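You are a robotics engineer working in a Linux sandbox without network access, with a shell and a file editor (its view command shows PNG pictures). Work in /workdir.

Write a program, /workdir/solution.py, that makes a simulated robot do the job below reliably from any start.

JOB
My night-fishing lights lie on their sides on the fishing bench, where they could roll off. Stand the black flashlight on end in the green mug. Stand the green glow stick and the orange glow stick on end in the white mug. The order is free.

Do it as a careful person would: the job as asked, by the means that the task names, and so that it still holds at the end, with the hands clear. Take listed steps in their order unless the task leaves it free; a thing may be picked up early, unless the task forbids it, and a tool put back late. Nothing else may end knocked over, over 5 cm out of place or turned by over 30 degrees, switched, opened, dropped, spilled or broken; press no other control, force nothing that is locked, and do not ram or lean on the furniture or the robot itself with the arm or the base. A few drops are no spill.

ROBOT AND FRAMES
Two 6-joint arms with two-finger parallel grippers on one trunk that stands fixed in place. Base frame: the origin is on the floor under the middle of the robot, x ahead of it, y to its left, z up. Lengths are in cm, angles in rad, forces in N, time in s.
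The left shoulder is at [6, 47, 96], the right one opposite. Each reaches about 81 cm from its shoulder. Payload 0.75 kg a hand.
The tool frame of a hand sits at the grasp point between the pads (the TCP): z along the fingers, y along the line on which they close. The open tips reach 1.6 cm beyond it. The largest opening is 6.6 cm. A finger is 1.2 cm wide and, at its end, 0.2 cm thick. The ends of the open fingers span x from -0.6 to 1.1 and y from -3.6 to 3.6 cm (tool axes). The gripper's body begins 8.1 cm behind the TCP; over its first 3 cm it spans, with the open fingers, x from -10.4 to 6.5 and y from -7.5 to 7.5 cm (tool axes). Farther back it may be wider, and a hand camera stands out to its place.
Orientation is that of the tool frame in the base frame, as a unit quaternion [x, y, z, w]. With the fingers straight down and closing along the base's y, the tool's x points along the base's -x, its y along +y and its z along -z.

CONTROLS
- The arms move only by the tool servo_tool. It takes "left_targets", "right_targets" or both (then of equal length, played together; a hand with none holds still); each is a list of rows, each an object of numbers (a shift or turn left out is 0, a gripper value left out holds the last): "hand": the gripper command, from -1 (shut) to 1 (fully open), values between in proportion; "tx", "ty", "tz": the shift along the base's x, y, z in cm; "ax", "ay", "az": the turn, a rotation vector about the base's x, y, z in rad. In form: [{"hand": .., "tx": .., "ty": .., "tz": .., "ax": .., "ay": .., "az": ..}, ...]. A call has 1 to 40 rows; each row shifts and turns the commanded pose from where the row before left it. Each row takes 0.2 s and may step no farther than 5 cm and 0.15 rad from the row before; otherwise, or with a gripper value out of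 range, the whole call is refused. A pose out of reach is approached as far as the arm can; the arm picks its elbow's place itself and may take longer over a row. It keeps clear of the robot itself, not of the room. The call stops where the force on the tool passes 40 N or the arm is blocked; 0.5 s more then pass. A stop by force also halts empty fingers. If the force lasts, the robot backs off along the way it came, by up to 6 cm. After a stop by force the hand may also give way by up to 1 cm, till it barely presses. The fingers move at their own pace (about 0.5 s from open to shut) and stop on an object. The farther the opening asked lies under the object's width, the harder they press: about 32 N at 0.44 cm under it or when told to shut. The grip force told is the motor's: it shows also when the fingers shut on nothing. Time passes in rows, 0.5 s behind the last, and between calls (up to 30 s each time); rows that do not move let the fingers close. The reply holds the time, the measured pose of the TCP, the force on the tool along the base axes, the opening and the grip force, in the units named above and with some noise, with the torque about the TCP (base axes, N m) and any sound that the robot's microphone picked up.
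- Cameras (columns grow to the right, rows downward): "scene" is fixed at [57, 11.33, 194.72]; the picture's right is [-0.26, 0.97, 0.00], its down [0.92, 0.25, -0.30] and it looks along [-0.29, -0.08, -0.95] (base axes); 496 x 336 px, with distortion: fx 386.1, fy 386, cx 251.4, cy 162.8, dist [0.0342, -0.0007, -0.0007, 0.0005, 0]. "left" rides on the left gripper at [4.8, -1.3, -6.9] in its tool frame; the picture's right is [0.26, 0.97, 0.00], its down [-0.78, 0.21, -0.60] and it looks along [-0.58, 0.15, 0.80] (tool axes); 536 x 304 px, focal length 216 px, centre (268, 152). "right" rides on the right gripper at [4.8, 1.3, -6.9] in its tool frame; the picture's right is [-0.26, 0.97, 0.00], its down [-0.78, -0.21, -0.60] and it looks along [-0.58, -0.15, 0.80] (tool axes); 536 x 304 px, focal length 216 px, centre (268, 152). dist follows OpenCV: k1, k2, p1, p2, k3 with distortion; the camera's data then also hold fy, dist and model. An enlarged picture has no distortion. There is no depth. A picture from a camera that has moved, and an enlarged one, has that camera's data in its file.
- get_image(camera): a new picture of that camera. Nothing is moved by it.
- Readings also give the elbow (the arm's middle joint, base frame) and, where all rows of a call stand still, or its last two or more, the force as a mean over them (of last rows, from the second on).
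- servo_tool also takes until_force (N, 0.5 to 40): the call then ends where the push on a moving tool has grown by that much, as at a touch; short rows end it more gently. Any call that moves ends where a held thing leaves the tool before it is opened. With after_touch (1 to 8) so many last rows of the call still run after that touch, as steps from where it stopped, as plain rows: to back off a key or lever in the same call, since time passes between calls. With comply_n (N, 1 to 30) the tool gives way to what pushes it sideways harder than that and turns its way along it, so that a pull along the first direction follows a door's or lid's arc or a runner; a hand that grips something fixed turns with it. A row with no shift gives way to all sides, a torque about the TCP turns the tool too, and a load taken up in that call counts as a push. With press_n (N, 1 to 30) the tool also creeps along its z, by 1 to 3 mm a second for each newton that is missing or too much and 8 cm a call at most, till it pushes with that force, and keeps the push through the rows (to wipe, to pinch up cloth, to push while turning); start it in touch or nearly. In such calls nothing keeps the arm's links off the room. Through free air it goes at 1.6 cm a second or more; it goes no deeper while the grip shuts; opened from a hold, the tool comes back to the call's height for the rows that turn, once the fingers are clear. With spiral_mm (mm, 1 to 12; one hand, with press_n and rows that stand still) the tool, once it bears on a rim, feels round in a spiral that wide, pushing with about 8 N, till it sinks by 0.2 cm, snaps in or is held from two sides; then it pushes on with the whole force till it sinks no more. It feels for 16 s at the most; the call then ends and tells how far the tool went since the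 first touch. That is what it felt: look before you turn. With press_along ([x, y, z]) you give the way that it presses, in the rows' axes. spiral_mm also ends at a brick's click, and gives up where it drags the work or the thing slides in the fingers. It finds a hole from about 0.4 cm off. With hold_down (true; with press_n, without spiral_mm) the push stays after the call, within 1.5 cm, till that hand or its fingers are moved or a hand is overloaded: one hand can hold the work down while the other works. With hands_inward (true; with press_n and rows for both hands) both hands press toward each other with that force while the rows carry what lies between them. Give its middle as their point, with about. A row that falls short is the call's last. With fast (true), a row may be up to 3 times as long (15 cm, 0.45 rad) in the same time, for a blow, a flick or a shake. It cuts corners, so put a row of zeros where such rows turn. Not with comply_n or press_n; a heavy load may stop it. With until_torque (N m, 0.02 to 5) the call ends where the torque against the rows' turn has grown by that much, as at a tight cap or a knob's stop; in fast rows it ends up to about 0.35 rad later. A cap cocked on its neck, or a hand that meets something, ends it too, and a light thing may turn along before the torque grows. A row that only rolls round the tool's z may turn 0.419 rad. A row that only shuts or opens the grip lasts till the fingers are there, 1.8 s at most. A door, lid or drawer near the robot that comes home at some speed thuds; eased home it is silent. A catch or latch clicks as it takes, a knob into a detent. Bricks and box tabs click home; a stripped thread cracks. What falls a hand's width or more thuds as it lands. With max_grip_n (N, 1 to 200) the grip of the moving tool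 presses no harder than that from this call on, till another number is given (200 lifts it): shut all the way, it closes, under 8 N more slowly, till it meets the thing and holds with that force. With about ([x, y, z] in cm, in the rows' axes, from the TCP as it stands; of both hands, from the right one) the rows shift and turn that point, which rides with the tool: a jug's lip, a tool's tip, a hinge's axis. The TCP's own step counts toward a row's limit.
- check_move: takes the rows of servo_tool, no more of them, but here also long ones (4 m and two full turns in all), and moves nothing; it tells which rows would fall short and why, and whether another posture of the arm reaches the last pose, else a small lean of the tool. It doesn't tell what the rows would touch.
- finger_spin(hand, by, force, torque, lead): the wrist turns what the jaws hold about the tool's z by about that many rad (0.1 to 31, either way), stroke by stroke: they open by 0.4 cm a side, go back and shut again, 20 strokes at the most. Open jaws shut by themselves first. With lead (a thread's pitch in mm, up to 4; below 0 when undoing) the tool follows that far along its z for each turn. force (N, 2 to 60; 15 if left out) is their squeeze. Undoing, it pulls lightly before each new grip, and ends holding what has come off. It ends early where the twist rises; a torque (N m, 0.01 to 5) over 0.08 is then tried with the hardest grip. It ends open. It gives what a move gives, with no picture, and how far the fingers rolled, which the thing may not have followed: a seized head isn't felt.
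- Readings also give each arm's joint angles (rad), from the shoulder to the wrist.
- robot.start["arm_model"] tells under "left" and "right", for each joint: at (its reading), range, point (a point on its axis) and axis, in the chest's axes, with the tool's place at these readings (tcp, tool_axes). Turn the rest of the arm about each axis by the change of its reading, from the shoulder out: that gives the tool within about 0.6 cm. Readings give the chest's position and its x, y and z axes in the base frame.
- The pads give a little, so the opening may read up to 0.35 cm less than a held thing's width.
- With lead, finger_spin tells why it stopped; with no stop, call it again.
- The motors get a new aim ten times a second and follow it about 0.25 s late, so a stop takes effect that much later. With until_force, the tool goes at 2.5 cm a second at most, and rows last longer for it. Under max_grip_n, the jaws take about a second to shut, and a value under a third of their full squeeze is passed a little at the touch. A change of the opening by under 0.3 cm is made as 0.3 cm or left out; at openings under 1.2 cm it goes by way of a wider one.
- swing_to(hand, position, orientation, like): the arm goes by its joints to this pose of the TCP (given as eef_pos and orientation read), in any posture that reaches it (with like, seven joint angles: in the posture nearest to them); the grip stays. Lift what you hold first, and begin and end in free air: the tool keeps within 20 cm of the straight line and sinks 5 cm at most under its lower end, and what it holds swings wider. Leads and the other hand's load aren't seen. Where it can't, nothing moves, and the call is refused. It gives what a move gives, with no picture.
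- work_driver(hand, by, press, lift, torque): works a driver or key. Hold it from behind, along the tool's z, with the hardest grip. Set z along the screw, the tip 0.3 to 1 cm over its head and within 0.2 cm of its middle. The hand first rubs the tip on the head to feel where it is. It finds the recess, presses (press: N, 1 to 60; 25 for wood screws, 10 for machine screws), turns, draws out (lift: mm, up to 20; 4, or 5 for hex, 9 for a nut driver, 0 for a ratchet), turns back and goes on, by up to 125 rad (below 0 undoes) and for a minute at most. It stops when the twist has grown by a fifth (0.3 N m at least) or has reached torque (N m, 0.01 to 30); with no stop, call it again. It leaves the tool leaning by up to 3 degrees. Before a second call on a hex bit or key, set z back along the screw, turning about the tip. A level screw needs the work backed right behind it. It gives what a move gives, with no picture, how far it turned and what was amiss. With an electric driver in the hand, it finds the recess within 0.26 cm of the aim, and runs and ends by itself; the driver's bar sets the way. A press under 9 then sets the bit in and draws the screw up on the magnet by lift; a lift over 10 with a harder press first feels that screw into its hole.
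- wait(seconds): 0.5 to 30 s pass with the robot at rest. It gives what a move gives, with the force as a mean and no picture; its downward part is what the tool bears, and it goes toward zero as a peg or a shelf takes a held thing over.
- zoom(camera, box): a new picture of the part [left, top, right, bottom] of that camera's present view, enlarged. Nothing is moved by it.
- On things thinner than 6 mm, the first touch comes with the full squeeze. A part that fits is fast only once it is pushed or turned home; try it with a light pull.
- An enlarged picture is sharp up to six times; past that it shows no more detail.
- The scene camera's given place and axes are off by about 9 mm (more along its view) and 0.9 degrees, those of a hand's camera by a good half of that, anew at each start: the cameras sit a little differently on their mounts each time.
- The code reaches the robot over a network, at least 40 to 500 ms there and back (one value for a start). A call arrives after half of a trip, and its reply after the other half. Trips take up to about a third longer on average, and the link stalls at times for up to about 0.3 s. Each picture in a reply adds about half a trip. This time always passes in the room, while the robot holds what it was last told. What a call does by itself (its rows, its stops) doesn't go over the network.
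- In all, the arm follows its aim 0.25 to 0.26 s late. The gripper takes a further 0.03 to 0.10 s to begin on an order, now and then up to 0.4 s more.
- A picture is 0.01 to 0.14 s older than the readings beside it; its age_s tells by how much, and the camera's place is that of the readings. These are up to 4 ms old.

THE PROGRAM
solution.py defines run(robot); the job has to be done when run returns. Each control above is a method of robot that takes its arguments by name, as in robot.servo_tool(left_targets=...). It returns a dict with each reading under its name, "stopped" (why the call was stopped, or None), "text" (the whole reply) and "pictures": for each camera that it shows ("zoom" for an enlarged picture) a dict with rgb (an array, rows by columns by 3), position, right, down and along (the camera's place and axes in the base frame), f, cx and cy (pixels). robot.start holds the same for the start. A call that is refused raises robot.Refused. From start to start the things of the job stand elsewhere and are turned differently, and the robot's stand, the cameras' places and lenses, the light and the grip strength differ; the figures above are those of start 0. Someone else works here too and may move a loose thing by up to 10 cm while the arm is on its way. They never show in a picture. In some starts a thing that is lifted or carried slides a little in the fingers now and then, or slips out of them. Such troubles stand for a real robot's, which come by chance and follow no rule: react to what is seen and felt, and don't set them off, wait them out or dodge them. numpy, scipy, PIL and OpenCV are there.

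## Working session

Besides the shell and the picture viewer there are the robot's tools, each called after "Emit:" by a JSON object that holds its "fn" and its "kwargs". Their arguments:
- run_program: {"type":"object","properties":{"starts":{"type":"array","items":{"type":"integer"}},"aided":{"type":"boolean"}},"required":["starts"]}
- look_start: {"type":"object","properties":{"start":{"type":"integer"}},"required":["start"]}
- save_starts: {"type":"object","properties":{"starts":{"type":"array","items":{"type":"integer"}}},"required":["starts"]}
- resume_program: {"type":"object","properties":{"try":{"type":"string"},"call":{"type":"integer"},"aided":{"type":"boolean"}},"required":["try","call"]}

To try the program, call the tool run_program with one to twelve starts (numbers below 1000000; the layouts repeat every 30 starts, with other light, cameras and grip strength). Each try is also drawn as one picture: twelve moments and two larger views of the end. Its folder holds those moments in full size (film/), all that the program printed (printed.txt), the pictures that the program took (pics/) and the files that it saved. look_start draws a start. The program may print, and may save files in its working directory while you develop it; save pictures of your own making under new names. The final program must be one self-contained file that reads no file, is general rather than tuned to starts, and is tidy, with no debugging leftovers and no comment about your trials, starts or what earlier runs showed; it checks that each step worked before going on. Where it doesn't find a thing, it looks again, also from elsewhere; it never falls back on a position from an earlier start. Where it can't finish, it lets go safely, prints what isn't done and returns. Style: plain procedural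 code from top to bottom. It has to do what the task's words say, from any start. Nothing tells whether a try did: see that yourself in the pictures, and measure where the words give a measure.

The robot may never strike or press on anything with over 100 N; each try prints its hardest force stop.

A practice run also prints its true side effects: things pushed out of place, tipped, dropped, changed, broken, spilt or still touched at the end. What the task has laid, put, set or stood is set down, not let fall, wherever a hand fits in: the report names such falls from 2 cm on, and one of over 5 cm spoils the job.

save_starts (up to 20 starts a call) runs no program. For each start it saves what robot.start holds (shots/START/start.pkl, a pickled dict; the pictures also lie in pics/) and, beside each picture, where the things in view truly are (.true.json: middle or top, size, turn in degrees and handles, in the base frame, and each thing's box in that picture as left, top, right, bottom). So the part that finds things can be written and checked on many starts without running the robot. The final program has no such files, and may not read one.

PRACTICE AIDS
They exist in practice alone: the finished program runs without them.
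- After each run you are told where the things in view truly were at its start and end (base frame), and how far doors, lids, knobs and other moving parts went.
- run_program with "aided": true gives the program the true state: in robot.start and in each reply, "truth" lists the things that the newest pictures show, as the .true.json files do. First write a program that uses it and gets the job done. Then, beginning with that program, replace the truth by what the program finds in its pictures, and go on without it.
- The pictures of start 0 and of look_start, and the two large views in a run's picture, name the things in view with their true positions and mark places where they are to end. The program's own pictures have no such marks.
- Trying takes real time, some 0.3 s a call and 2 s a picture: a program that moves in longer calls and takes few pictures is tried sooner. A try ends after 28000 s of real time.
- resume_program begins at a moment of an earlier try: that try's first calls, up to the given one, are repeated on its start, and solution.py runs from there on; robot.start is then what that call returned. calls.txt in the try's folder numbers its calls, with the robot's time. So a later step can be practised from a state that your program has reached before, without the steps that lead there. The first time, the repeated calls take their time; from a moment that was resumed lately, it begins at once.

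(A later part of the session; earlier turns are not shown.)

```bash
cd /workdir && cat src/b_vision.py
```

```text
# ---------------------------------------------------------------- pictures

def ramp(value, low, high):
    return np.clip((value - low) / (high - low), 0, 1)


def camera_pose(picture):
    axes = np.column_stack([picture["right"], picture["down"], picture["along"]])
    return np.array(picture["position"], float), Rotation.from_matrix(axes).as_matrix()


def make_view(picture):
    """A picture's camera data and its colour cues, each taken relative to the bench's wood."""
    rgb = cv2.GaussianBlur(picture["rgb"].astype(np.float32), (0, 0), 0.6)
    greenish = np.log((rgb[..., 1] + 10) / (rgb[..., 0] + 10))
    clipped = rgb[..., :2].max(2) > 248
    # Where wood is overexposed, its red and green are restored from its blue.
    burnt = ramp(rgb[..., :1], 246, 252) * ramp(rgb[..., 2:], 238, 222)
    rgb += burnt * np.maximum(rgb[..., 2:] * np.float32([1.6, 1.38, 1]) - rgb, 0)
    logs = np.log(rgb + 10)
    r, g, b = logs.transpose(2, 0, 1)
    wood = (r - b > 0.3) & (r - b < 0.7) & (g < r) & (g > r - 0.3) & (r > 4.8)
    wood_colour = np.median(logs[wood], 0) if wood.sum() > 500 else np.log([200, 170, 122])
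    r, g, b = (logs - wood_colour.astype(np.float32)).transpose(2, 0, 1)
    bright, warm, cool = (r + g + b) / 3, r - b, (g + b) / 2 - r
    peak = np.maximum(r, g)
    stick = ramp(np.where(clipped, np.maximum(peak, 0.1), peak) - b, 0.15, 0.8) * ramp(peak, -0.75, -0.45) * ramp(warm, -0.15, 0)
    cues = {
        "flashlight": ramp(-bright, 0.25, 1.2) * ramp(g - r, 0.45, 0.3) * ramp(warm, 0.3, 0.1),
        "stick": stick,
        "green stick": stick * np.maximum(ramp(g - r, 0.08, 0.25), clipped * ramp(greenish, -0.08, -0.02)),
        "orange stick": stick * np.maximum(ramp(g - r, -0.03, -0.18), clipped * ramp(greenish, -0.03, -0.1)),
        "green": ramp(g - r, 0.25, 0.45) * ramp(warm, 0.25, 0.1),
        "grey": ramp(warm, -0.12, -0.25) * ramp(g - r, 0.4, 0.28),
        "wood": ramp(cool, 0.16, 0.08) * ramp(warm, 0.4, 0.28) * ramp(g - r, 0.16, 0.08) * ramp(bright, -0.9, -0.7),
        "cool": ramp(cool, 0.0, 0.28),
        "shade": -bright,
        "rough": ramp(cv2.morphologyEx(bright, cv2.MORPH_GRADIENT, np.ones((3, 3), np.uint8)), 0.15, 0.4),
    }
    return dict(picture, cues=cues, hidden=np.zeros(wood.shape, np.uint8), pose=camera_pose(picture))


def project(view, points):
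    """Columns and rows at which points of the base frame show."""
    local = place(inverse(view["pose"]), points)
    depth = np.maximum(local[..., 2], 0.3)
    x, y = local[..., 0] / depth, local[..., 1] / depth
    if "dist" in view:
        k1, k2, p1, p2, k3 = view["dist"]
        rr = np.minimum(x * x + y * y, 2.0)
        scale = 1 + rr * (k1 + rr * (k2 + rr * k3))
        x, y = (x * scale + 2 * p1 * x * y + p2 * (rr + 2 * x * x),
                y * scale + 2 * p2 * x * y + p1 * (rr + 2 * y * y))
    return np.stack([view["cx"] - 0.5 + view["f"] * x, view["cy"] - 0.5 + view.get("fy", view["f"]) * y], -1)


def sample(image, pixels, outside=0.0):
    return map_coordinates(image, [pixels[..., 1], pixels[..., 0]], order=1, cval=outside, output=np.float32)


def hide(view, points, margin=3):
    """Mark the part of the view that a convex body covers."""
    hull = cv2.convexHull(np.clip(project(view, points), -1e4, 1e4).round().astype(np.int32))
    cv2.fillConvexPoly(view["hidden"], hull, 1)
    cv2.polylines(view["hidden"], [hull], True, 1, 2 * margin + 1)


def silhouette(view, pose, corners, cue, count=100):
    """Points spread over a convex body's outline, with their outward directions in the picture."""
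    pixels = project(view, place(pose, corners))
    order = cv2.convexHull(pixels.astype(np.float32), returnPoints=False).ravel()
    edges = pixels[np.roll(order, -1)] - pixels[order]
    ends = np.r_[0, np.cumsum(np.linalg.norm(edges, axis=1))]
    spots = np.interp((np.arange(count) + 0.5) / count * ends[-1], ends, np.arange(len(ends)))
    edge, part = spots.astype(int), (spots % 1)[:, None]
    first, second = corners[order[edge]], corners[np.roll(order, -1)[edge]]
    depths = [np.maximum(place(chain(inverse(view["pose"]), pose), c)[:, 2:], 0.3) for c in (first, second)]
    part = part * depths[0] / (part * depths[0] + (1 - part) * depths[1])
    outward = unit(edges[edge][:, ::-1] * [1, -1])
    return first + part * (second - first), outward, cue


def find_edges(view, pose, outline, reach):
    """Search across an outline for the steepest fall of its cue; gives offsets and weights."""
    points, outward, cue = outline
    steps = np.arange(-reach - 1.5, reach + 1.6, 0.5)
    pixels = project(view, place(pose, points))[:, None] + steps[:, None] * outward[:, None]
    profile = sample(view["cues"][cue], pixels)
    covered = sample(view["hidden"], pixels, 1.0) > 0
    fall = np.where(covered[:, :-4] | covered[:, 4:], 0, profile[:, :-4] - profile[:, 4:])
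    steps = steps[2:-2]
    best = 1 + np.argmax((fall * (1 - 0.3 * (steps / reach) ** 2))[:, 1:-1], 1)
    before, peak, after = (fall[np.arange(len(best)), best + k] for k in (-1, 0, 1))
    shift = np.clip(0.5 * (before - after) / np.minimum(before - 2 * peak + after, -1e-6), -1, 1)
    return steps[best] + 0.5 * shift, ramp(peak, 0.08, 0.3), ~covered[:, covered.shape[1] // 2]


def fit_pose(view, outlines, pose, shift_sd, turn_sd, reach):
    """Move a pose until its outlines lie on the picture's edges.

    shift_sd (base axes) and turn_sd (body axes) say how far it may be from the given pose.
    Gives the pose and the number of outline points on an edge, over all and over the unhidden ones.
    """
    def moved(x):
        return pose[0] + x[:3], pose[1] @ turn(x[3:])

    stiffness = 1 / np.r_[np.ones(3) * shift_sd, np.ones(3) * turn_sd]
    x = np.zeros(6)
    for span in np.maximum(2.5, reach * 0.7 ** np.arange(9)):
        parts = outlines(moved(x))
        found = [find_edges(view, moved(x), part, span) for part in parts]
        points, outward = (np.vstack([part[k] for part in parts]) for k in (0, 1))
        offset, strength, visible = (np.concatenate([part[k] for part in found]) for k in range(3))

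        def across(x):
            return np.sum(project(view, place(moved(x), points)) * outward, 1)

        goal = across(x) + offset
        for tolerance in (span, span / 2.5, span / 5, span / 5):
            miss = goal - across(x)
            slope = np.column_stack([(across(x + 1e-4 * e) - across(x)) / 1e-4 for e in np.eye(6)])
            weight = strength / (1 + (miss / tolerance) ** 2) / span ** 2
            x = x + np.linalg.solve(slope.T @ (weight[:, None] * slope) + np.diag(stiffness ** 2),
                                    slope.T @ (weight * miss) - stiffness ** 2 * x)
    on_edge = np.sum((strength > 0.3) & (abs(goal - across(x)) < 1.2))
    return moved(x), on_edge / len(points), on_edge / max(visible.sum(), 1)


def light_outline(view, pose, corners, cue):
    """A light's outline, with enough points on each end to tell where it is."""
    points, outward, _ = silhouette(view, pose, corners, cue, 600)
    part = np.round(points[:, 2] / corners[:, 2].max() * 0.5001)
    groups = [(np.flatnonzero(part == end), count) for end, count in ((-1, 20), (0, 60), (1, 20))]
    chosen = np.concatenate([group[np.arange(count) * len(group) // count] for group, count in groups if len(group)])
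    return points[chosen], outward[chosen], cue


def light_colour(view, name, cue, pose, grown):
    """The mean of a cue along a line that runs outside a light's outline, or inside it."""
    pixels = project(view, place(pose, light_outline(view, pose, light_corners(name, grown), cue)[0]))
    seen = sample(view["hidden"], pixels, 1.0) == 0
    return np.sum(sample(view["cues"][cue], pixels) * seen) / (seen.sum() + 4)


def fit_light(view, name, cue, guesses, shift_sd, tilt_sd, reach):
    """Fit a light's prism from the likeliest of some poses, turned both to a face and to an edge."""
    corners = light_corners(name)
    guesses = sorted(guesses, key=lambda pose: light_colour(view, name, cue, pose, 0.6) - light_colour(view, name, cue, pose, -0.3))
    fits = [fit_pose(view, lambda at: [light_outline(view, at, corners, cue)], (pose[0], pose[1] @ turn(roll * UP)),
                     shift_sd, np.r_[np.ones(2) * tilt_sd, 0.15], reach)
            for pose in guesses[:2] for roll in (0, np.pi / LIGHTS[name]["sides"])]
    return max(fits, key=lambda fit: fit[1])


def nearby(pose, reach, angle):
    """Poses of a lying light all round a given one."""
    steps = np.linspace(-reach, reach, 7)
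    return [(place(pose, [0, across, along]), turn(swivel * UP) @ pose[1])
            for across in steps for along in steps[1::2] for swivel in (-angle, 0, angle)]


def fit_mug(view, pose, shift_sd, tilt_sd, reach):
    """Fit a mug by its outline and the edge of its floor; its frame is at the middle of the rim."""
    body = np.vstack([ring(MUG_RADIUS), ring(MUG_RADIUS) - UP * (MUG_RIM - BENCH)])
    floor = ring(MUG_BORE) - UP * (MUG_RIM - MUG_FLOOR)

    def outlines(at):
        points, outward, cue = silhouette(view, at, floor, "shade", 50)
        eye = place(inverse(at), view["pose"][0])
        at_rim = points + (eye - points) * (points[:, 2:] / (points[:, 2:] - eye[2]))
        seen = np.linalg.norm(at_rim, axis=1) < MUG_BORE - 0.3
        return [silhouette(view, at, body, "cool"), (points[seen], outward[seen], cue)]

    return fit_pose(view, outlines, pose, shift_sd, [tilt_sd, tilt_sd, 1e-3], reach)


def overhead(view, cue, height, area, cell):
    """A cue mapped onto a level plane, with the mask of what the camera sees of that plane."""
    x, y = np.meshgrid(np.arange(area[0], area[1], cell), np.arange(area[2], area[3], cell), indexing="ij")
    points = np.dstack([x, y, np.full(x.shape, height)])
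    pixels = project(view, points)
    seen = (sample(view["hidden"], pixels, 1.0) == 0).astype(np.float32)
    return sample(view["cues"][cue], pixels) * seen, seen, points


def mean_under(image, shape):
    return cv2.filter2D(image, -1, shape.astype(np.float32) / shape.sum(), borderType=cv2.BORDER_CONSTANT)


def spot_lights(view, name, edge, count, cell=0.25):
    """The likeliest poses of a light of this kind lying on the bench: its colour in the midst of wood."""
    light = LIGHTS[name]
    colour, seen, points = overhead(view, light["cue"], BENCH + light["rest"], (edge + 0.5, *BENCH_AREA[1:]), cell)
    wood = overhead(view, "wood", BENCH + light["rest"], (edge + 0.5, *BENCH_AREA[1:]), cell)[0]
    grid = np.mgrid[-38:39, -38:39] * cell
    headings, scores = np.arange(0, np.pi, np.pi / 36), []
    for heading in headings:
        along = abs(grid[0] * np.cos(heading) + grid[1] * np.sin(heading)) - light["length"] / 2
        across = abs(grid[1] * np.cos(heading) - grid[0] * np.sin(heading)) - light["radius"]
        gap = np.maximum(along, across)
        body, border = gap < -0.15, (gap > 0.7) & (gap < 2.0)
        contrast = mean_under(colour, body) - mean_under(colour, border)
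        scores.append(contrast * ramp(mean_under(wood, border) / (mean_under(seen, border) + 0.02), 0.45, 0.7))
    score, best, poses = np.max(scores, 0), np.argmax(scores, 0), []
    while len(poses) < count and score.max() > 0.2:
        at = np.unravel_index(np.argmax(score), score.shape)
        poses.append(lying(points[at], headings[best[at]]))
        x, y, z = np.moveaxis(abs(place(inverse(poses[-1]), points)), -1, 0)
        score[(y < light["radius"] + 1.0) & (z < light["length"])] = 0
    return poses


def spot_mugs(view, area, count, cell=0.2):
    """The likeliest places of mug rims within an area: a bright lip round grey, in the midst of wood."""
    grey, seen, points = overhead(view, "grey", MUG_RIM, area, cell)
    wood, green, stick, shade = (overhead(view, cue, MUG_RIM, area, cell)[0] for cue in ("wood", "green", "stick", "shade"))
    radius, shade = np.hypot(*np.mgrid[-27:28, -27:28]) * cell, np.minimum(shade, 0.5)

    def band(image, inner, outer):
        shape = (radius >= inner) & (radius < outer)
        return mean_under(image, shape) / np.maximum(mean_under(seen * (1 - stick), shape), 0.45)

    lip = band(shade, 2.6, 3.3) - band(shade, MUG_BORE, MUG_RADIUS - 0.1)
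    score = band(grey, 2.2, 3.5) * ramp(band(wood + green, 4.1, 5.0), 0.1, 0.9) * (0.5 + ramp(lip, -0.2, 0.4) / 2)
    spots = []
    while len(spots) < count and score.max() > 0.15:
        centre = points[np.unravel_index(np.argmax(score), score.shape)]
        spots.append(((centre, np.eye(3)), score.max()))
        score[np.linalg.norm(points - centre, axis=2) < 2 * MUG_BORE] = 0
    return spots


def bench_edge(view):
    """The x of the bench's front edge."""
    wood, seen, points = overhead(view, "wood", BENCH, BENCH_AREA, CLUTTER_CELL)
    share = wood.sum(1) / (seen.sum(1) + 1)
    return points[np.argmax(share > 0.6 * share.max()), 0, 0]


def map_clutter(view, things):
    """Distance maps to whatever else covers the bench, split into big (tall) and small (low) things."""
    known = dict(view, hidden=view["hidden"].copy())
    for name, pose in things.items():
        if name in MUGS:
            hide(known, place(pose, np.vstack([ring(5.2), ring(5.2) - UP * (MUG_RIM - BENCH)])))
            hide(known, place(pose, list(itertools.product((3, 8.5), (-1.5, 1.5), (0, -8)))))
        else:
            hide(known, place(pose, light_corners(name)), margin=5)
    wood, seen, points = overhead(view, "wood", CLUTTER_PLANE, BENCH_AREA, CLUTTER_CELL)
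    rough, uncovered, _ = overhead(known, "rough", CLUTTER_PLANE, BENCH_AREA, CLUTTER_CELL)
    x, edge = points[..., 0], bench_edge(view)
    unknown = (seen > 0) & (uncovered > 0) & (x > edge + 3)
    other, rough = (((wood < 0.5) & unknown).astype(np.uint8), ((rough > 0.3) & unknown).astype(np.uint8))

    def disc(radius):
        return cv2.getStructuringElement(cv2.MORPH_ELLIPSE, (int(radius / CLUTTER_CELL) * 2 + 1,) * 2)

    other = cv2.morphologyEx(other, cv2.MORPH_OPEN, disc(0.5))
    big = cv2.morphologyEx(cv2.morphologyEx(other, cv2.MORPH_CLOSE, disc(0.5)), cv2.MORPH_OPEN, disc(2.5))
    tall = (cv2.dilate(big, disc(5)) * other > 0) | ((seen == 0) & (x > edge + 27))
    rough = cv2.morphologyEx(cv2.morphologyEx(rough, cv2.MORPH_CLOSE, disc(1.0)), cv2.MORPH_OPEN, disc(1.0))
    low = (rough > 0) | ((seen == 0) & (x > edge))

    def distance(mask):
        return CLUTTER_CELL * cv2.distanceTransform((~mask).astype(np.uint8), cv2.DIST_L2, 5)

    return dict(eye=view["pose"][0], origin=points[0, 0], edge=edge, tall=distance(tall), low=distance(low))
```

```bash
cd /workdir && cat src/c_plan.py
```

```text
# ---------------------------------------------------------------- arm model and planning

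def spin(axis, angles):
    return turn(np.multiply.outer(angles, np.eye(3)[axis]))


def shoulder(hand):
    return np.array([6.0, -47.0 * SIDE[hand], 96.0])


def arm_pose(hand, joints):
    """Tool position, tool rotation and forearm direction for joint angles (one set or many)."""
    q = np.moveaxis(joints, -1, 0)
    base = spin(2, SIDE[hand] * q[0])
    forearm = base @ spin(1, q[1] + q[2])
    tool = forearm @ spin(2, SIDE[hand] * q[3]) @ spin(1, q[4]) @ spin(2, SIDE[hand] * q[5])
    elbow = shoulder(hand) + UPPER_ARM * (base @ spin(1, q[1] + UPPER_ARM_BEND))[..., 2]
    return elbow + FOREARM * forearm[..., 2] + HAND_LENGTH * tool[..., 2], tool, forearm[..., 2]


def joints_for(hand, poses):
    """Joint angles for tool poses; a pose out of reach gives the stretched arm."""
    position, tool = (np.array([pose[k] for pose in poses]) for k in (0, 1))
    x, y, z = (position - HAND_LENGTH * tool[..., 2] - shoulder(hand)).T
    cosine = (x * x + y * y + z * z - UPPER_ARM ** 2 - FOREARM ** 2) / (2 * UPPER_ARM * FOREARM)
    elbow = np.arccos(np.clip(cosine, -1, 1))
    pitch = np.arctan2(np.hypot(x, y), z) - np.arctan2(FOREARM * np.sin(elbow), UPPER_ARM + FOREARM * np.cos(elbow))
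    yaw = np.arctan2(y, x)
    wrist = (spin(2, yaw) @ spin(1, pitch + elbow)).transpose(0, 2, 1) @ tool
    return np.column_stack([
        SIDE[hand] * yaw, pitch - UPPER_ARM_BEND, elbow + UPPER_ARM_BEND,
        SIDE[hand] * np.arctan2(wrist[:, 1, 2], wrist[:, 0, 2]), np.arccos(np.clip(wrist[:, 2, 2], -1, 1)),
        SIDE[hand] * np.arctan2(wrist[:, 2, 1], -wrist[:, 2, 0])])


def park_pose(hand):
    return np.array([30.0, -47.0 * SIDE[hand], 116.0]), np.diag([-1.0, 1.0, -1.0])


def park_posture(hand):
    return joints_for(hand, [park_pose(hand)])[0]


def headroom(joints):
    """The least distance to a joint's limit over a run of postures; negative if the run breaks."""
    if len(joints) > 1 and abs(np.diff(joints, axis=0)).max() > 1.2:
        return -1.0
    return min((joints - JOINT_LOW).min(), (JOINT_HIGH - joints).min())


def hand_balls(hand, opening):
    """Balls (x, y, z, radius) in the tool frame that cover the hand; the first four are the fingertips."""
    finger = [(0.25, 0.3, 1.1, 0.55), (0.15, 0.6, -0.2, 0.85)]
    finger += [(x * side, y, z, r) for x, y, z, r in ((0.6, 1.0, -1.9, 1.1), (1.1, 1.4, -4.2, 1.5), (0.9, 1.5, -6.7, 1.6))
               for side in (-1, 1)]
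    balls = [(x, side * (opening / 2 + y), z, r) for x, y, z, r in finger for side in (-1, 1)]
    balls += [(x, y, -9.5, 1.8) for x in (-1.9, 1.5) for y in np.linspace(-6.1, 6.1, 7)]
    balls += [(5.6, 1.5 * SIDE[hand], -8.4, 1.3), (-5, 0, -11.5, 2.2), (-9, -0.6, -12, 3), (-9, 0.6, -12, 3)]
    return np.array(balls + [(0, 0, z, 3.4) for z in (-13, -16.5, -20)])


def light_balls(name, pose):
    light = LIGHTS[name]
    centres = place(pose, np.outer(np.linspace(-1, 1, 9), UP) * (light["length"] - light["radius"]) / 2)
    return np.column_stack([centres, np.full(9, light["radius"])])


def box_gap(*excess):
    """Signed distance to a box, given how far a point lies beyond each pair of its sides."""
    excess = np.stack(np.broadcast_arrays(*excess))
    return np.linalg.norm(np.maximum(excess, 0), axis=0) + np.minimum(excess.max(0), 0)


def gap_to_things(world, points, skip=()):
    """Distance from points to the nearest thing on the bench."""
    height = points[..., 2]
    gap = gap_to_clutter(world["clutter"], points)
    for name, pose in world["things"].items():
        if name in skip:
            continue
        x, y, z = np.moveaxis(place(inverse(pose), points), -1, 0)
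        if name in MUGS:
            gap = np.minimum(gap, box_gap(np.hypot(x, y) - MUG_RADIUS, height - MUG_RIM))
            gap = np.minimum(gap, box_gap(abs(x - 5.5) - 2.2, abs(y) - 0.8, height - MUG_RIM + 0.5))
        else:
            gap = np.minimum(gap, box_gap(np.hypot(x, y) - LIGHTS[name]["radius"], abs(z) - LIGHTS[name]["length"] / 2))
    return gap


def gap_to_clutter(clutter, points):
    """Distance from points to the other things, which are known only by the wood that they hide."""
    def on_map(kind, height, of):
        ground = clutter["eye"] + (of - clutter["eye"]) * (clutter["eye"][2] - CLUTTER_PLANE) / (clutter["eye"][2] - height)
        cells = (ground - clutter["origin"])[..., :2] / CLUTTER_CELL
        return map_coordinates(clutter[kind], np.moveaxis(cells, -1, 0), order=1, mode="nearest")

    height = points[..., 2]
    beside = np.minimum(on_map("tall", CLUTTER_PLANE, points), on_map("tall", BENCH + 10, points))
    behind = 0.8 * on_map("tall", np.minimum(height, BENCH + 40)[..., None], points)
    tall = box_gap(np.maximum(beside, behind), height - BENCH - 27)
    return np.minimum(tall, box_gap(on_map("low", CLUTTER_PLANE, points), height - BENCH - 3))


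def clearance(world, hand, joints, opening, held=None, skip=()):
    """For each posture, the least gap from the arm, and the (name, pose in the tool) it holds, to the room."""
    position, tool, forearm = arm_pose(hand, joints)
    balls = hand_balls(hand, opening)
    near_bench = np.arange(len(balls)) < 4
    if held:
        balls = np.vstack([balls, light_balls(*held)])
        near_bench = np.r_[near_bench, np.ones(9, bool)]
    centres = position[:, None] + balls[:, :3] @ tool.transpose(0, 2, 1)
    arm = (position - HAND_LENGTH * tool[..., 2])[:, None] - np.array([[5], [11], [17], [23]]) * forearm[:, None]
    centres, radii = np.concatenate([centres, arm], 1), np.r_[balls[:, 3], [3.3] * 4]
    over_bench = np.where(np.r_[near_bench, [False] * 4], np.inf, centres[..., 2] - BENCH)
    return (np.minimum(gap_to_things(world, centres, skip), over_bench) - radii).min(1)


def swing_shapes(hand, first, last, held, part):
    """Runs of postures from one to another: direct and arched ones first, then ones that bulge every way.

    What is held is kept on a straight line where that can be done.
    """
    middle, hump = held[1][0] if held else np.zeros(3), abs(np.sin(np.pi * part)) ** 0.7
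    for straight, arch, pace in itertools.product((True, False) if held else (False,), (0, 3, 6, 10, 15), (1, 2, 0.5)):
        share = np.hstack([np.tile(part, 3), np.tile(1 - (1 - part ** max(pace, 1)) ** max(1 / pace, 1), 3)])
        position, tool, _ = arm_pose(hand, first + (last - first) * share)
        line = position + tool @ middle
        line = line[0] + part * (line[-1] - line[0]) if straight else line
        yield joints_for(hand, list(zip(line - tool @ middle + arch * hump * UP, tool)))
    for bulge in sorted(np.random.default_rng(0).normal(0, 0.3, (200, 6)), key=np.linalg.norm):
        yield first + (last - first) * part + bulge * hump


def plan_swing(world, hand, first, last, opening, held=None):
    """A run of postures from one to another that keeps clear of the things and over the bench; or None."""
    skip = held[:1] if held else ()
    part = np.linspace(0, 1, int(abs(last - first).max() / 0.08) + 10)[:, None]
    ends = clearance(world, hand, np.array([first, last]), opening, held, skip)
    wanted = np.minimum(2.5, np.minimum(ends[0] + 8 * part[:, 0], ends[1] + 8 * (1 - part[:, 0])) - 0.5)
    room = min(0.0, headroom(first[None]), headroom(last[None])) - 0.05
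    for joints in swing_shapes(hand, first, last, held, part):
        position = arm_pose(hand, joints)[0]
        nearest, _, lowest = position.min(0) - position[[0, -1]].min(0)
        if (headroom(joints) > room and abs(np.diff(joints, axis=0)).max() < 0.3 and nearest > -5 and lowest > -2.5
                and (clearance(world, hand, joints, opening, held, skip) >= wanted).all()):
            return joints
    return None


def rating(room, gap):
    """How comfortable a move is, from its joint headroom and its gap to the things around."""
    return 8 * min(room, 0.25) + 1.5 * min(gap, 2.0) if room > 0.06 and gap > 0.8 else -np.inf


def plan_grips(world, name, pose, insets, slants):
    """The possible ways to take a lying light, the best first."""
    opening, plans = LIGHTS[name]["opening"], []
    for hand, end, inset, slant, roll in itertools.product(SIDE, (0, np.pi), insets, slants, ROLLS):
        light = (pose[0], turn(end * UP) @ pose[1])
        grip = grip_pose(name, slant, inset, roll)
        tool = chain(light, grip)
        way_in = joints_for(hand, [backed(tool, back) for back in (STATIONS[0], 10.5, 7, 4.5, 2, 0)])
        if headroom(way_in) <= 0.06:
            continue
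        gap = (clearance(world, hand, way_in, opening, skip=[name]) - [1.5, 0.8, 0.4, 0, 0, 0]).min()
        cost = 0.15 * list(slants).index(slant) + 0.3 * insets.index(inset) + 6 * roll ** 2
        cost += 0.4 * world["tried"].count((name, hand, slant))
        for draw_back in (0.0, 0.5, 1.0) if gap > 0.8 else ():
            lift = [raised(backed(tool, part * draw_back / tool[1][2, 2] * -1), part * (1 - draw_back))
                    for part in np.linspace(0, LIFT, 6)]
            way_out = joints_for(hand, lift)
            gap_out = clearance(world, hand, way_out, opening, (name, inverse(grip)), [name]).min()
            score = rating(min(headroom(way_in), headroom(way_out)), min(gap, gap_out + 0.5))
            if score > -np.inf:
                plans.append(dict(name=name, hand=hand, light=light, grip=grip, slant=slant, inset=inset,
                                  start=way_in[0], lift=lift[-1][0] - tool[0], lifted=way_out[-1],
                                  score=score - cost - 0.8 * draw_back))
    return sorted(plans, key=lambda plan: -plan["score"])


def stand_spot(world, name):
    """Where a light's foot goes, from the mug's middle, and the way down along it.

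    The sticks share their mug, so each goes to one side of it and leans a little outward.
    """
    mug = LIGHTS[name]["mug"]
    if name == "flashlight":
        return np.zeros(3), -UP
    sides = ring(1.0, 24)
    others = [light_balls(other, world["things"][other])[:, :3] - world["things"][mug][0]
              for other in world["standing"] if LIGHTS[other]["mug"] == mug]
    side = sides[0]
    if others:
        apart = np.linalg.norm(1.7 * sides[:, None, :2] - np.vstack(others)[:, :2], axis=2)
        side = sides[np.argmax(apart.min(1) + 0.2 * apart.mean(1))]
    return 1.5 * side, -unit(UP + 0.06 * side)


def plan_stands(world, hand, held, posture):
    """The postures from which a held light can be lowered into its mug, the best first."""
    name, in_hand = held
    mug, width, plans = LIGHTS[name]["mug"], 2 * LIGHTS[name]["radius"] + 1, []
    offset, down = stand_spot(world, name)
    foot = world["things"][mug][0] + offset - UP * (MUG_RIM - MUG_FLOOR)
    for heading, hover in itertools.product(np.arange(-2.6, 2.61, 0.13), (12.0, 17.0)):
        tool = chain(upright(foot, down, name, heading), inverse(in_hand))
        way_in = joints_for(hand, [raised(tool, height) for height in (hover, 8, 4, 0)] + [backed(tool, 5)])
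        if headroom(way_in) > 0.06:
            gap = clearance(world, hand, way_in, width, skip=[name, mug]).min() + 0.3
            score = rating(headroom(way_in) - 0.08, gap) - 0.05 * hover - 0.25 * abs(way_in[0] - posture).max()
            if score > -np.inf and clearance(world, hand, way_in[:1], width, held, [name])[0] > 1.8:
                plans.append((score, way_in[0]))
    return [joints for _, joints in sorted(plans, key=lambda plan: -plan[0])]


def plan_direct(world, name):
    """The best way to take a lying light from where it is straight to its mug, or None."""
    light, failed = LIGHTS[name], []
    for grip in plan_grips(world, name, world["things"][name], light["insets"], light["slants"]):
        hand, held = grip["hand"], (name, inverse(grip["grip"]))
        kind = hand, grip["slant"], grip["light"][1][0, 2] > 0
        if failed.count(kind) >= 2:
            continue
        stands = plan_stands(world, hand, held, grip["lifted"])[:3]
        if (any(plan_swing(world, hand, grip["lifted"], goal, 2 * light["radius"], held) is not None for goal in stands)
                and plan_swing(world, hand, park_posture(hand), grip["start"], light["opening"]) is not None):
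            return dict(grip, direct=True)
        failed.append(kind)
    return None


def plan_lays(world, hand, held, origin):
    """Tool poses, one after another, that lay a held light on a free spot from which it can go to its mug."""
    name, in_hand = held
    light, edge = LIGHTS[name], world["clutter"]["edge"]
    across = unit(np.cross([0, 1, 0], in_hand[1][:, 2]))
    squared = in_hand[0], np.column_stack([across, np.cross(in_hand[1][:, 2], across), in_hand[1][:, 2]])
    grips = ((taker, grip_pose(name, slant, light["insets"][0])) for slant in light["slants"] for taker in SIDE)
    grips = list(itertools.islice(((taker, grip) for taker, grip in grips
                                   if plan_stands(world, taker, (name, inverse(grip)), park_posture(taker))), 3))

    def is_free(hand, tool):
        way = joints_for(hand, [backed(tool, STATIONS[0]), backed(tool, 6), tool, raised(tool, 6), raised(tool, LIFT)])
        return headroom(way) > 0.15 and clearance(world, hand, way, light["opening"], skip=[name]).min() > 1.3

    spots = [lying([x, y, BENCH + light["rest"]], heading) for x in np.arange(edge + 5, 60, 2.5)
             for y in np.arange(-42, 42, 3) for heading in np.arange(-2.4, 2.41, 0.4)]
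    axes = np.array([light_balls(name, spot)[:, :3] for spot in spots])
    free = np.minimum(gap_to_things(world, axes, [name]) - light["radius"], axes[..., 0] - edge - 1).min(1)
    for index in np.argsort(0.04 * np.linalg.norm(axes[:, 4] - origin, axis=1) - np.minimum(free, 5)):
        tool, other_way = chain(spots[index], inverse(squared)), chain(spots[index], (np.zeros(3), turn([np.pi, 0, 0])))
        if (free[index] > 2 and is_free(hand, tool)
                and any(is_free(taker, chain(spot, grip)) for taker, grip in grips for spot in (spots[index], other_way))):
            yield tool


def plan_relay(world, name):
    """A way to take a light that can't go straight to its mug, so as to lay it somewhere better; or None."""
    light, pose = LIGHTS[name], world["things"][name]
    insets = tuple(light["length"] * share for share in (0.5, 0.35, 0.2))
    for grip in plan_grips(world, name, pose, insets, np.radians([90, 75, 105, 60]))[:5]:
        if (plan_swing(world, grip["hand"], park_posture(grip["hand"]), grip["start"], light["opening"]) is not None
                and next(plan_lays(world, grip["hand"], (name, inverse(grip["grip"])), pose[0]), None) is not None):
            return dict(grip, direct=False)
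    return None


def plan_next(world):
    """The plan for the light that is easiest to take now, or None; at a pinch it may brush low things."""
    names = [name for name in LIGHTS if name in world["things"] and name not in world["standing"]]
    for leeway, planner in itertools.product((0.0, 3.0), (plan_direct, plan_relay)):
        room = dict(world, clutter=dict(world["clutter"], low=world["clutter"]["low"] + leeway))
        plans = [plan for plan in (planner(room, name) for name in names) if plan]
        if plans:
            return max(plans, key=lambda plan: plan["score"])
    return None
```

```bash
cd /workdir && cat src/d_motion.py src/e_survey.py
```

```text
# ---------------------------------------------------------------- moving the arms

def read_pose(reply, hand):
    return np.array(reply[f"{hand}_eef_pos"], float), Rotation.from_quat(reply[f"{hand}_orientation"]).as_matrix()


def make_arm(robot, hand):
    """An arm's state: its readings, its camera's mount and what is known of its errors.

    twist turns the tool frame as read into the true one; lead is how far each joint's command is ahead
    within its play; held is the name of the light in the fingers and its pose in the tool frame.
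    """
    pose = read_pose(robot.start, hand)
    mount = chain(inverse(pose), camera_pose(robot.start["pictures"][hand]))
    return dict(hand=hand, read=pose, width=robot.start[f"{hand}_width"], given_mount=mount, mount=mount,
                mount_fit=0.5, twist=np.eye(3), play=JOINT_PLAY, lead=np.zeros(6), held=None)


def tool_pose(arm):
    return arm["read"][0], arm["read"][1] @ arm["twist"]


def posture(arm):
    return joints_for(arm["hand"], [tool_pose(arm)])[0]


def steps_between(first, last, step):
    """Equal shifts and turns that lead from one pose to another."""
    shift, swing = last[0] - first[0], turn_vector(last[1] @ first[1].T)
    count = int(max(np.linalg.norm(shift) / step, np.linalg.norm(swing) / 0.13)) + 1
    return [(shift / count, swing / count)] * count


def send(robot, arm, rows, **options):
    """Play rows on an arm; tells whether they ran to their end."""
    for first in range(0, len(rows), 40):
        reply = robot.servo_tool(**{f"{arm['hand']}_targets": rows[first:first + 40]}, **options)
        arm.update(read=read_pose(reply, arm["hand"]), width=reply[f"{arm['hand']}_width"])
        if reply["stopped"]:
            return False
    return True


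def follow(robot, arm, poses, step=2.5, **options):
    """Lead the tool along straight lines through poses, taking up each joint's play where it turns back."""
    path = [arm["read"]]
    for position, rotation in poses:
        for shift, swing in steps_between(path[-1], (position, rotation @ arm["twist"].T), step):
            path.append((path[-1][0] + shift, turn(swing) @ path[-1][1]))
    joints, leads = joints_for(arm["hand"], path), [arm["lead"]]
    for change in np.diff(joints, axis=0):
        leads.append(np.clip(leads[-1] + 8 * change, -arm["play"], arm["play"]))
    aims = list(zip(*arm_pose(arm["hand"], joints + leads - leads[0])[:2]))
    rows = [dict(zip(("tx", "ty", "tz", "ax", "ay", "az"), np.concatenate(row).tolist()))
            for first, last in zip(aims, aims[1:]) for row in steps_between(first, last, step + 0.5)]
    if not send(robot, arm, rows, **options):
        arm["lead"] = np.zeros(6)
        return False
    arm["lead"] = leads[-1]
    if abs(joints[-1] - joints[0]).max() < 0.15:
        taken_up = leads[-1] - leads[0] + joints[-1] - joints_for(arm["hand"], [arm["read"]])[0]
        reversed_ = abs(leads[-1] - leads[0]) > 1.6 * arm["play"]
        play = np.clip(0.4 * arm["play"] + 0.3 * abs(taken_up), 0.4 * JOINT_PLAY, 2 * JOINT_PLAY)
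        arm["play"] = np.where(reversed_, play, arm["play"])
        arm["lead"] = np.clip(np.where(abs(leads[-1]) > 0.9 * abs(arm["play"]), 2 * leads[-1], leads[0] + taken_up),
                              -arm["play"], arm["play"])
    return True


def go_to(robot, arm, pose, tolerance=0.25, step=1.0, **options):
    """Go straight to a pose and correct what is left over; tells whether the tool got there."""
    for _ in range(3):
        if not follow(robot, arm, [pose], step, **options):
            return False
        if np.linalg.norm(pose[0] - arm["read"][0]) < tolerance:
            break
    return np.linalg.norm(pose[0] - arm["read"][0]) < tolerance + 0.8


def swing(robot, world, arm, goal):
    """Take the arm through free air to a posture."""
    joints = plan_swing(world, arm["hand"], posture(arm), goal, arm["width"], arm["held"])
    return joints is not None and follow(robot, arm, list(zip(*arm_pose(arm["hand"], joints[1:])[:2])))


def set_fingers(robot, arm, opening):
    send(robot, arm, [{"hand": float(np.clip(2 * opening / FULL_OPENING - 1, -1, 1))}])


def park(robot, world, arm):
    """Take an empty hand to its place out of the scene camera's view, by way of a rise if need be."""
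    for _ in range(3):
        if swing(robot, world, arm, park_posture(arm["hand"])):
            break
        follow(robot, arm, [raised(backed(tool_pose(arm), 3), 4)])
    arm["twist"] = np.eye(3)

# ---------------------------------------------------------------- finding the things

def scene_view(robot, world, box=None):
    """A picture from the scene camera, or an enlarged part of it, with the parked hands masked."""
    if box is None:
        view = make_view(robot.get_image(camera="scene")["pictures"]["scene"])
    else:
        view = make_view(robot.zoom(camera="scene", box=box)["pictures"]["zoom"])
    view["pose"] = view["pose"][0] + world["scene_shift"], view["pose"][1]
    for hand in SIDE:
        hide(view, place(park_pose(hand), np.vstack([ball[:3] + ring(ball[3] + 2, 8) for ball in hand_balls(hand, FULL_OPENING)])))
    return view


def enlarge(robot, world, view, point):
    size = np.array(view["hidden"].shape[::-1])
    middle = np.clip(project(view, point), size / 8, size * 7 / 8)
    return scene_view(robot, world, np.r_[middle - size / 8, middle + size / 8].round().astype(int).tolist())


def hand_view(robot, arm):
    """A picture from a hand's camera, with the fingers masked."""
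    view = make_view(robot.get_image(camera=arm["hand"])["pictures"][arm["hand"]])
    arm["read"] = chain(view["pose"], inverse(arm["given_mount"]))
    if arm["mount_fit"] < 0.85 and arm["width"] > FULL_OPENING - 0.1:
        calibrate_mount(view, arm)
    view["pose"] = chain(tool_pose(arm), arm["mount"])
    for side in (-1, 1):
        root = itertools.product((-3.6, 0.5), side * (arm["width"] / 2 + np.array([0.5, 5.0])), (-5.0, -8.0))
        for part in (finger_corners(side, arm["width"], -5.5), list(root)):
            hide(view, place(tool_pose(arm), part), margin=4)
    return view


def calibrate_mount(view, arm):
    """Find how the camera truly sits on the hand from where the open fingers show."""
    def outlines(at):
        parts = [silhouette(view, at, finger_corners(side, arm["width"], -2.5), "flashlight", 120) for side in (-1, 1)]
        return [(points[points[:, 2] > -2.2], outward[points[:, 2] > -2.2], cue) for points, outward, cue in parts]

    tool, _, quality = fit_pose(view, outlines, arm["read"], 0.6, 0.01, 28)
    if quality > arm["mount_fit"]:
        arm.update(mount=chain(inverse(tool), view["pose"]), mount_fit=quality)


def around(point, reach):
    return point[0] - reach, point[0] + reach, point[1] - reach, point[1] + reach


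def inspect_mug(robot, world, view, mug):
    """Enlarge a mug; gives its pose, with x toward its handle, and how green it is."""
    close = enlarge(robot, world, view, mug[0] - 3 * UP)
    centre = fit_mug(close, mug, [1, 1, 0.03], 0.01, 6)[0][0]
    green, _, points = overhead(close, "green", MUG_RIM - 2, around(centre, 8), 0.2)
    hide(close, centre + np.vstack([ring(MUG_RADIUS), ring(MUG_RADIUS) - UP * (MUG_RIM - BENCH)]))
    headings = np.arange(72) * np.pi / 36
    pixels = project(close, centre - 1.5 * UP + np.arange(4.5, 7.4, 0.2)[:, None, None] * level(headings))
    seen = sample(close["hidden"], pixels, 1.0) == 0
    cover = (sample(close["cues"]["cool"], pixels) * seen).sum(0) / (seen.sum(0) + 1)
    score = sum(weight * np.roll(cover, by) for by, weight in ((-5, -1), (-1, 0.5), (0, 1), (1, 0.5), (5, -1)))
    greenness = green[np.linalg.norm((points - centre)[..., :2], axis=2) < 8].mean()
    return (centre, turn(headings[np.argmax(score)] * UP)), greenness


def find_mugs(robot, world, view):
    """Find both mugs in the scene camera's view and tell them apart; tells whether both were there."""
    fits = [fit_mug(view, pose, [1, 1, 0.03], 0.01, 3) for pose in spot_mugs(view, BENCH_AREA, 4)]
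    fits = sorted(fits, key=lambda fit: -fit[2])[:2]
    if len(fits) < 2:
        return False
    mugs = sorted((inspect_mug(robot, world, view, fit[0]) for fit in fits), key=lambda mug: -mug[1])
    for name, (pose, _) in zip(MUGS, mugs):
        if name in world["things"]:
            carry_along(world, name, pose[0])
        world["things"][name] = pose
    return True


def carry_along(world, mug, centre):
    """Note a mug's new place, and that of the lights in it."""
    shift = centre - world["things"][mug][0]
    for name in [mug] + [name for name in world["standing"] if LIGHTS[name]["mug"] == mug]:
        world["things"][name] = world["things"][name][0] + shift, world["things"][name][1]


def name_light(view, pose, cue):
    """Which light a fitted one is, by its colour."""
    if cue == "flashlight":
        return cue
    pixels = project(view, place(pose, np.linspace(-0.8, 0.8, 12)[:, None, None] * light_corners("green stick")))
    return max(("green stick", "orange stick"), key=lambda name: sample(view["cues"][name], pixels).sum())


def find_lying(robot, world, view):
    """Find the lights that lie on the bench, confirming each in an enlarged picture."""
    edge, found = bench_edge(view), {}
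    for names in (["flashlight"], ["green stick", "orange stick"]):
        kind, cue = names[0], LIGHTS[names[0]]["cue"]
        for guess in spot_lights(view, kind, edge, len(names) + 1):
            guess, _, quality = fit_light(view, kind, cue, nearby(guess, 1.5, 0.12), [1, 1, 0.03], [0.1, 0.02], 3)
            in_mug = any(np.linalg.norm((guess[0] - world["things"][mug][0])[:2]) < MUG_RADIUS for mug in MUGS)
            if quality > 0.35 and not in_mug and not set(names) <= set(found):
                close = enlarge(robot, world, view, guess[0])
                guesses = nearby(laid_level(guess), 1.0, 0.1)
                pose, _, quality = fit_light(close, kind, cue, guesses, [0.6, 0.6, 0.03], [0.1, 0.02], 8)
                if quality > 0.45:
                    found.setdefault(name_light(close, pose, cue), laid_level(pose))
    return found


def laid_level(pose, about=0.0):
    """A fitted light turned level about a point of its axis."""
    heading = np.arctan2(pose[1][1, 2], pose[1][0, 2])
    return lying(place(pose, about * UP) - about * level(heading), heading)


def survey(robot, world):
    """Map the bench from the scene camera; tells whether the mugs were found."""
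    view = scene_view(robot, world)
    if not find_mugs(robot, world, view):
        return False
    found = find_lying(robot, world, view)
    world["standing"] = [name for name in world["standing"] if name not in found]
    world["things"] = {name: world["things"][name] for name in [*MUGS, *world["standing"]]} | found
    world["clutter"] = map_clutter(view, world["things"])
    return True


def locate_mug(arm, view, world, name, reach):
    """Find a mug in a hand's view, within reach of where it was; gives the middle of its rim or None.

    As the mug stands upright, its seeming tilt is the hand's error, and is taken out.
    """
    centre = world["things"][name][0]
    other = world["things"][MUGS[1 - MUGS.index(name)]][0]
    fits = [fit_mug(view, (centre, np.eye(3)), [1, 1, 0.6], 0.05, 16)]
    if fits[0][1] < 0.4 or fits[0][2] < 0.7:
        fits += [fit_mug(view, pose, [1, 1, 0.6], 0.05, 10) for pose in spot_mugs(view, around(centre, reach), 3)]
    fits = [fit for fit in fits if fit[1] > 0.3 and fit[2] > 0.45 and np.linalg.norm(fit[0][0] - other) > 6]
    if not fits:
        return None
    mug = max(fits, key=lambda fit: fit[1] + fit[2])[0]
    fix, (position, rotation) = turn(np.cross(mug[1][:, 2], UP)), tool_pose(arm)
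    arm["twist"] = arm["read"][1].T @ fix @ rotation
    view["pose"] = chain(tool_pose(arm), arm["mount"])
    return position + fix @ (mug[0] - position)


def look_down_on(robot, world, arm, point):
    """Take a hand's picture from above a point, or give None where the hand can't get."""
    above = np.array([min(point[0] - 5, 46), point[1], MUG_RIM + 12]), park_pose(arm["hand"])[1]
    goal = joints_for(arm["hand"], [above])
    return hand_view(robot, arm) if headroom(goal) > 0 and swing(robot, world, arm, goal[0]) else None


def nearer_arm(arms, point):
    return arms["left" if point[1] > 0 else "right"]


def calibrate_scene(robot, world, arms):
    """Look at a mug with a hand, and shift the scene camera and its map so that both agree."""
    for name in MUGS:
        arm = nearer_arm(arms, world["things"][name][0])
        view = look_down_on(robot, world, arm, world["things"][name][0])
        centre = None if view is None else locate_mug(arm, view, world, name, 12)
        park(robot, world, arm)
        if centre is not None and np.linalg.norm(centre - world["things"][name][0]) < 6:
            shift = (centre - world["things"][name][0]) * [1, 1, 0]
            world["scene_shift"] = world["scene_shift"] + shift
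            world["things"] = {thing: (pose[0] + shift, pose[1]) for thing, pose in world["things"].items()}
            clutter = world["clutter"]
            clutter.update(eye=clutter["eye"] + shift, origin=clutter["origin"] + shift, edge=clutter["edge"] + shift[0])
            return True
    return False


def note_if_standing(arm, view, world, name):
    """Look for a light in its mug in a hand's view, and note how it stands there."""
    light = LIGHTS[name]
    centre = locate_mug(arm, view, world, light["mug"], 6)
    if centre is not None:
        carry_along(world, light["mug"], centre)
    centre = world["things"][light["mug"]][0]
    spots = np.vstack([np.zeros((1, 3)), ring(0.5, 6), ring(1, 12)]) * (MUG_BORE - light["radius"])
    depth = UP * (MUG_RIM - MUG_FLOOR)
    guesses = [upright(centre - depth + foot, unit(foot - top - depth), name) for foot in spots for top in spots]
    pose, _, quality = fit_light(view, name, name, guesses, [0.7, 0.7, 0.3], 0.1, 12)
    inside = np.linalg.norm((pose[0] - centre)[:2]) < MUG_BORE and pose[1][2, 2] < -0.8
    if inside and quality > 0.4 and light_colour(view, name, name, pose, -0.4) > 0.5:
        world["things"][name] = pose
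        world["standing"].append(name)
    return name in world["standing"]


def search_by_hand(robot, world, arms, name):
    """Look with the hands for a light that the scene camera doesn't show: in its mug, then along the bench."""
    mug, edge = LIGHTS[name]["mug"], world["clutter"]["edge"]
    points = [world["things"][mug][0]] + [np.array([edge + 8, y, BENCH]) for y in (-35, -15, 12, 30)]
    for index, point in enumerate(points):
        arm = nearer_arm(arms, point)
        view = look_down_on(robot, world, arm, point)
        if view is not None and index == 0:
            note_if_standing(arm, view, world, name)
        for guess in spot_lights(view, name, edge, 3) if view is not None else ():
            pose, share, quality = fit_light(view, name, name, nearby(guess, 1.5, 0.12), [1, 1, 0.5], [0.1, 0.05], 8)
            if share > 0.5 and quality > 0.6:
                pose = laid_level(pose)
                world["things"].setdefault(name, (pose[0] * [1, 1, 0] + UP * guess[0][2], pose[1]))
        park(robot, world, arm)
        if name in world["things"]:
            world["clutter"] = map_clutter(scene_view(robot, world), world["things"])
            return
```

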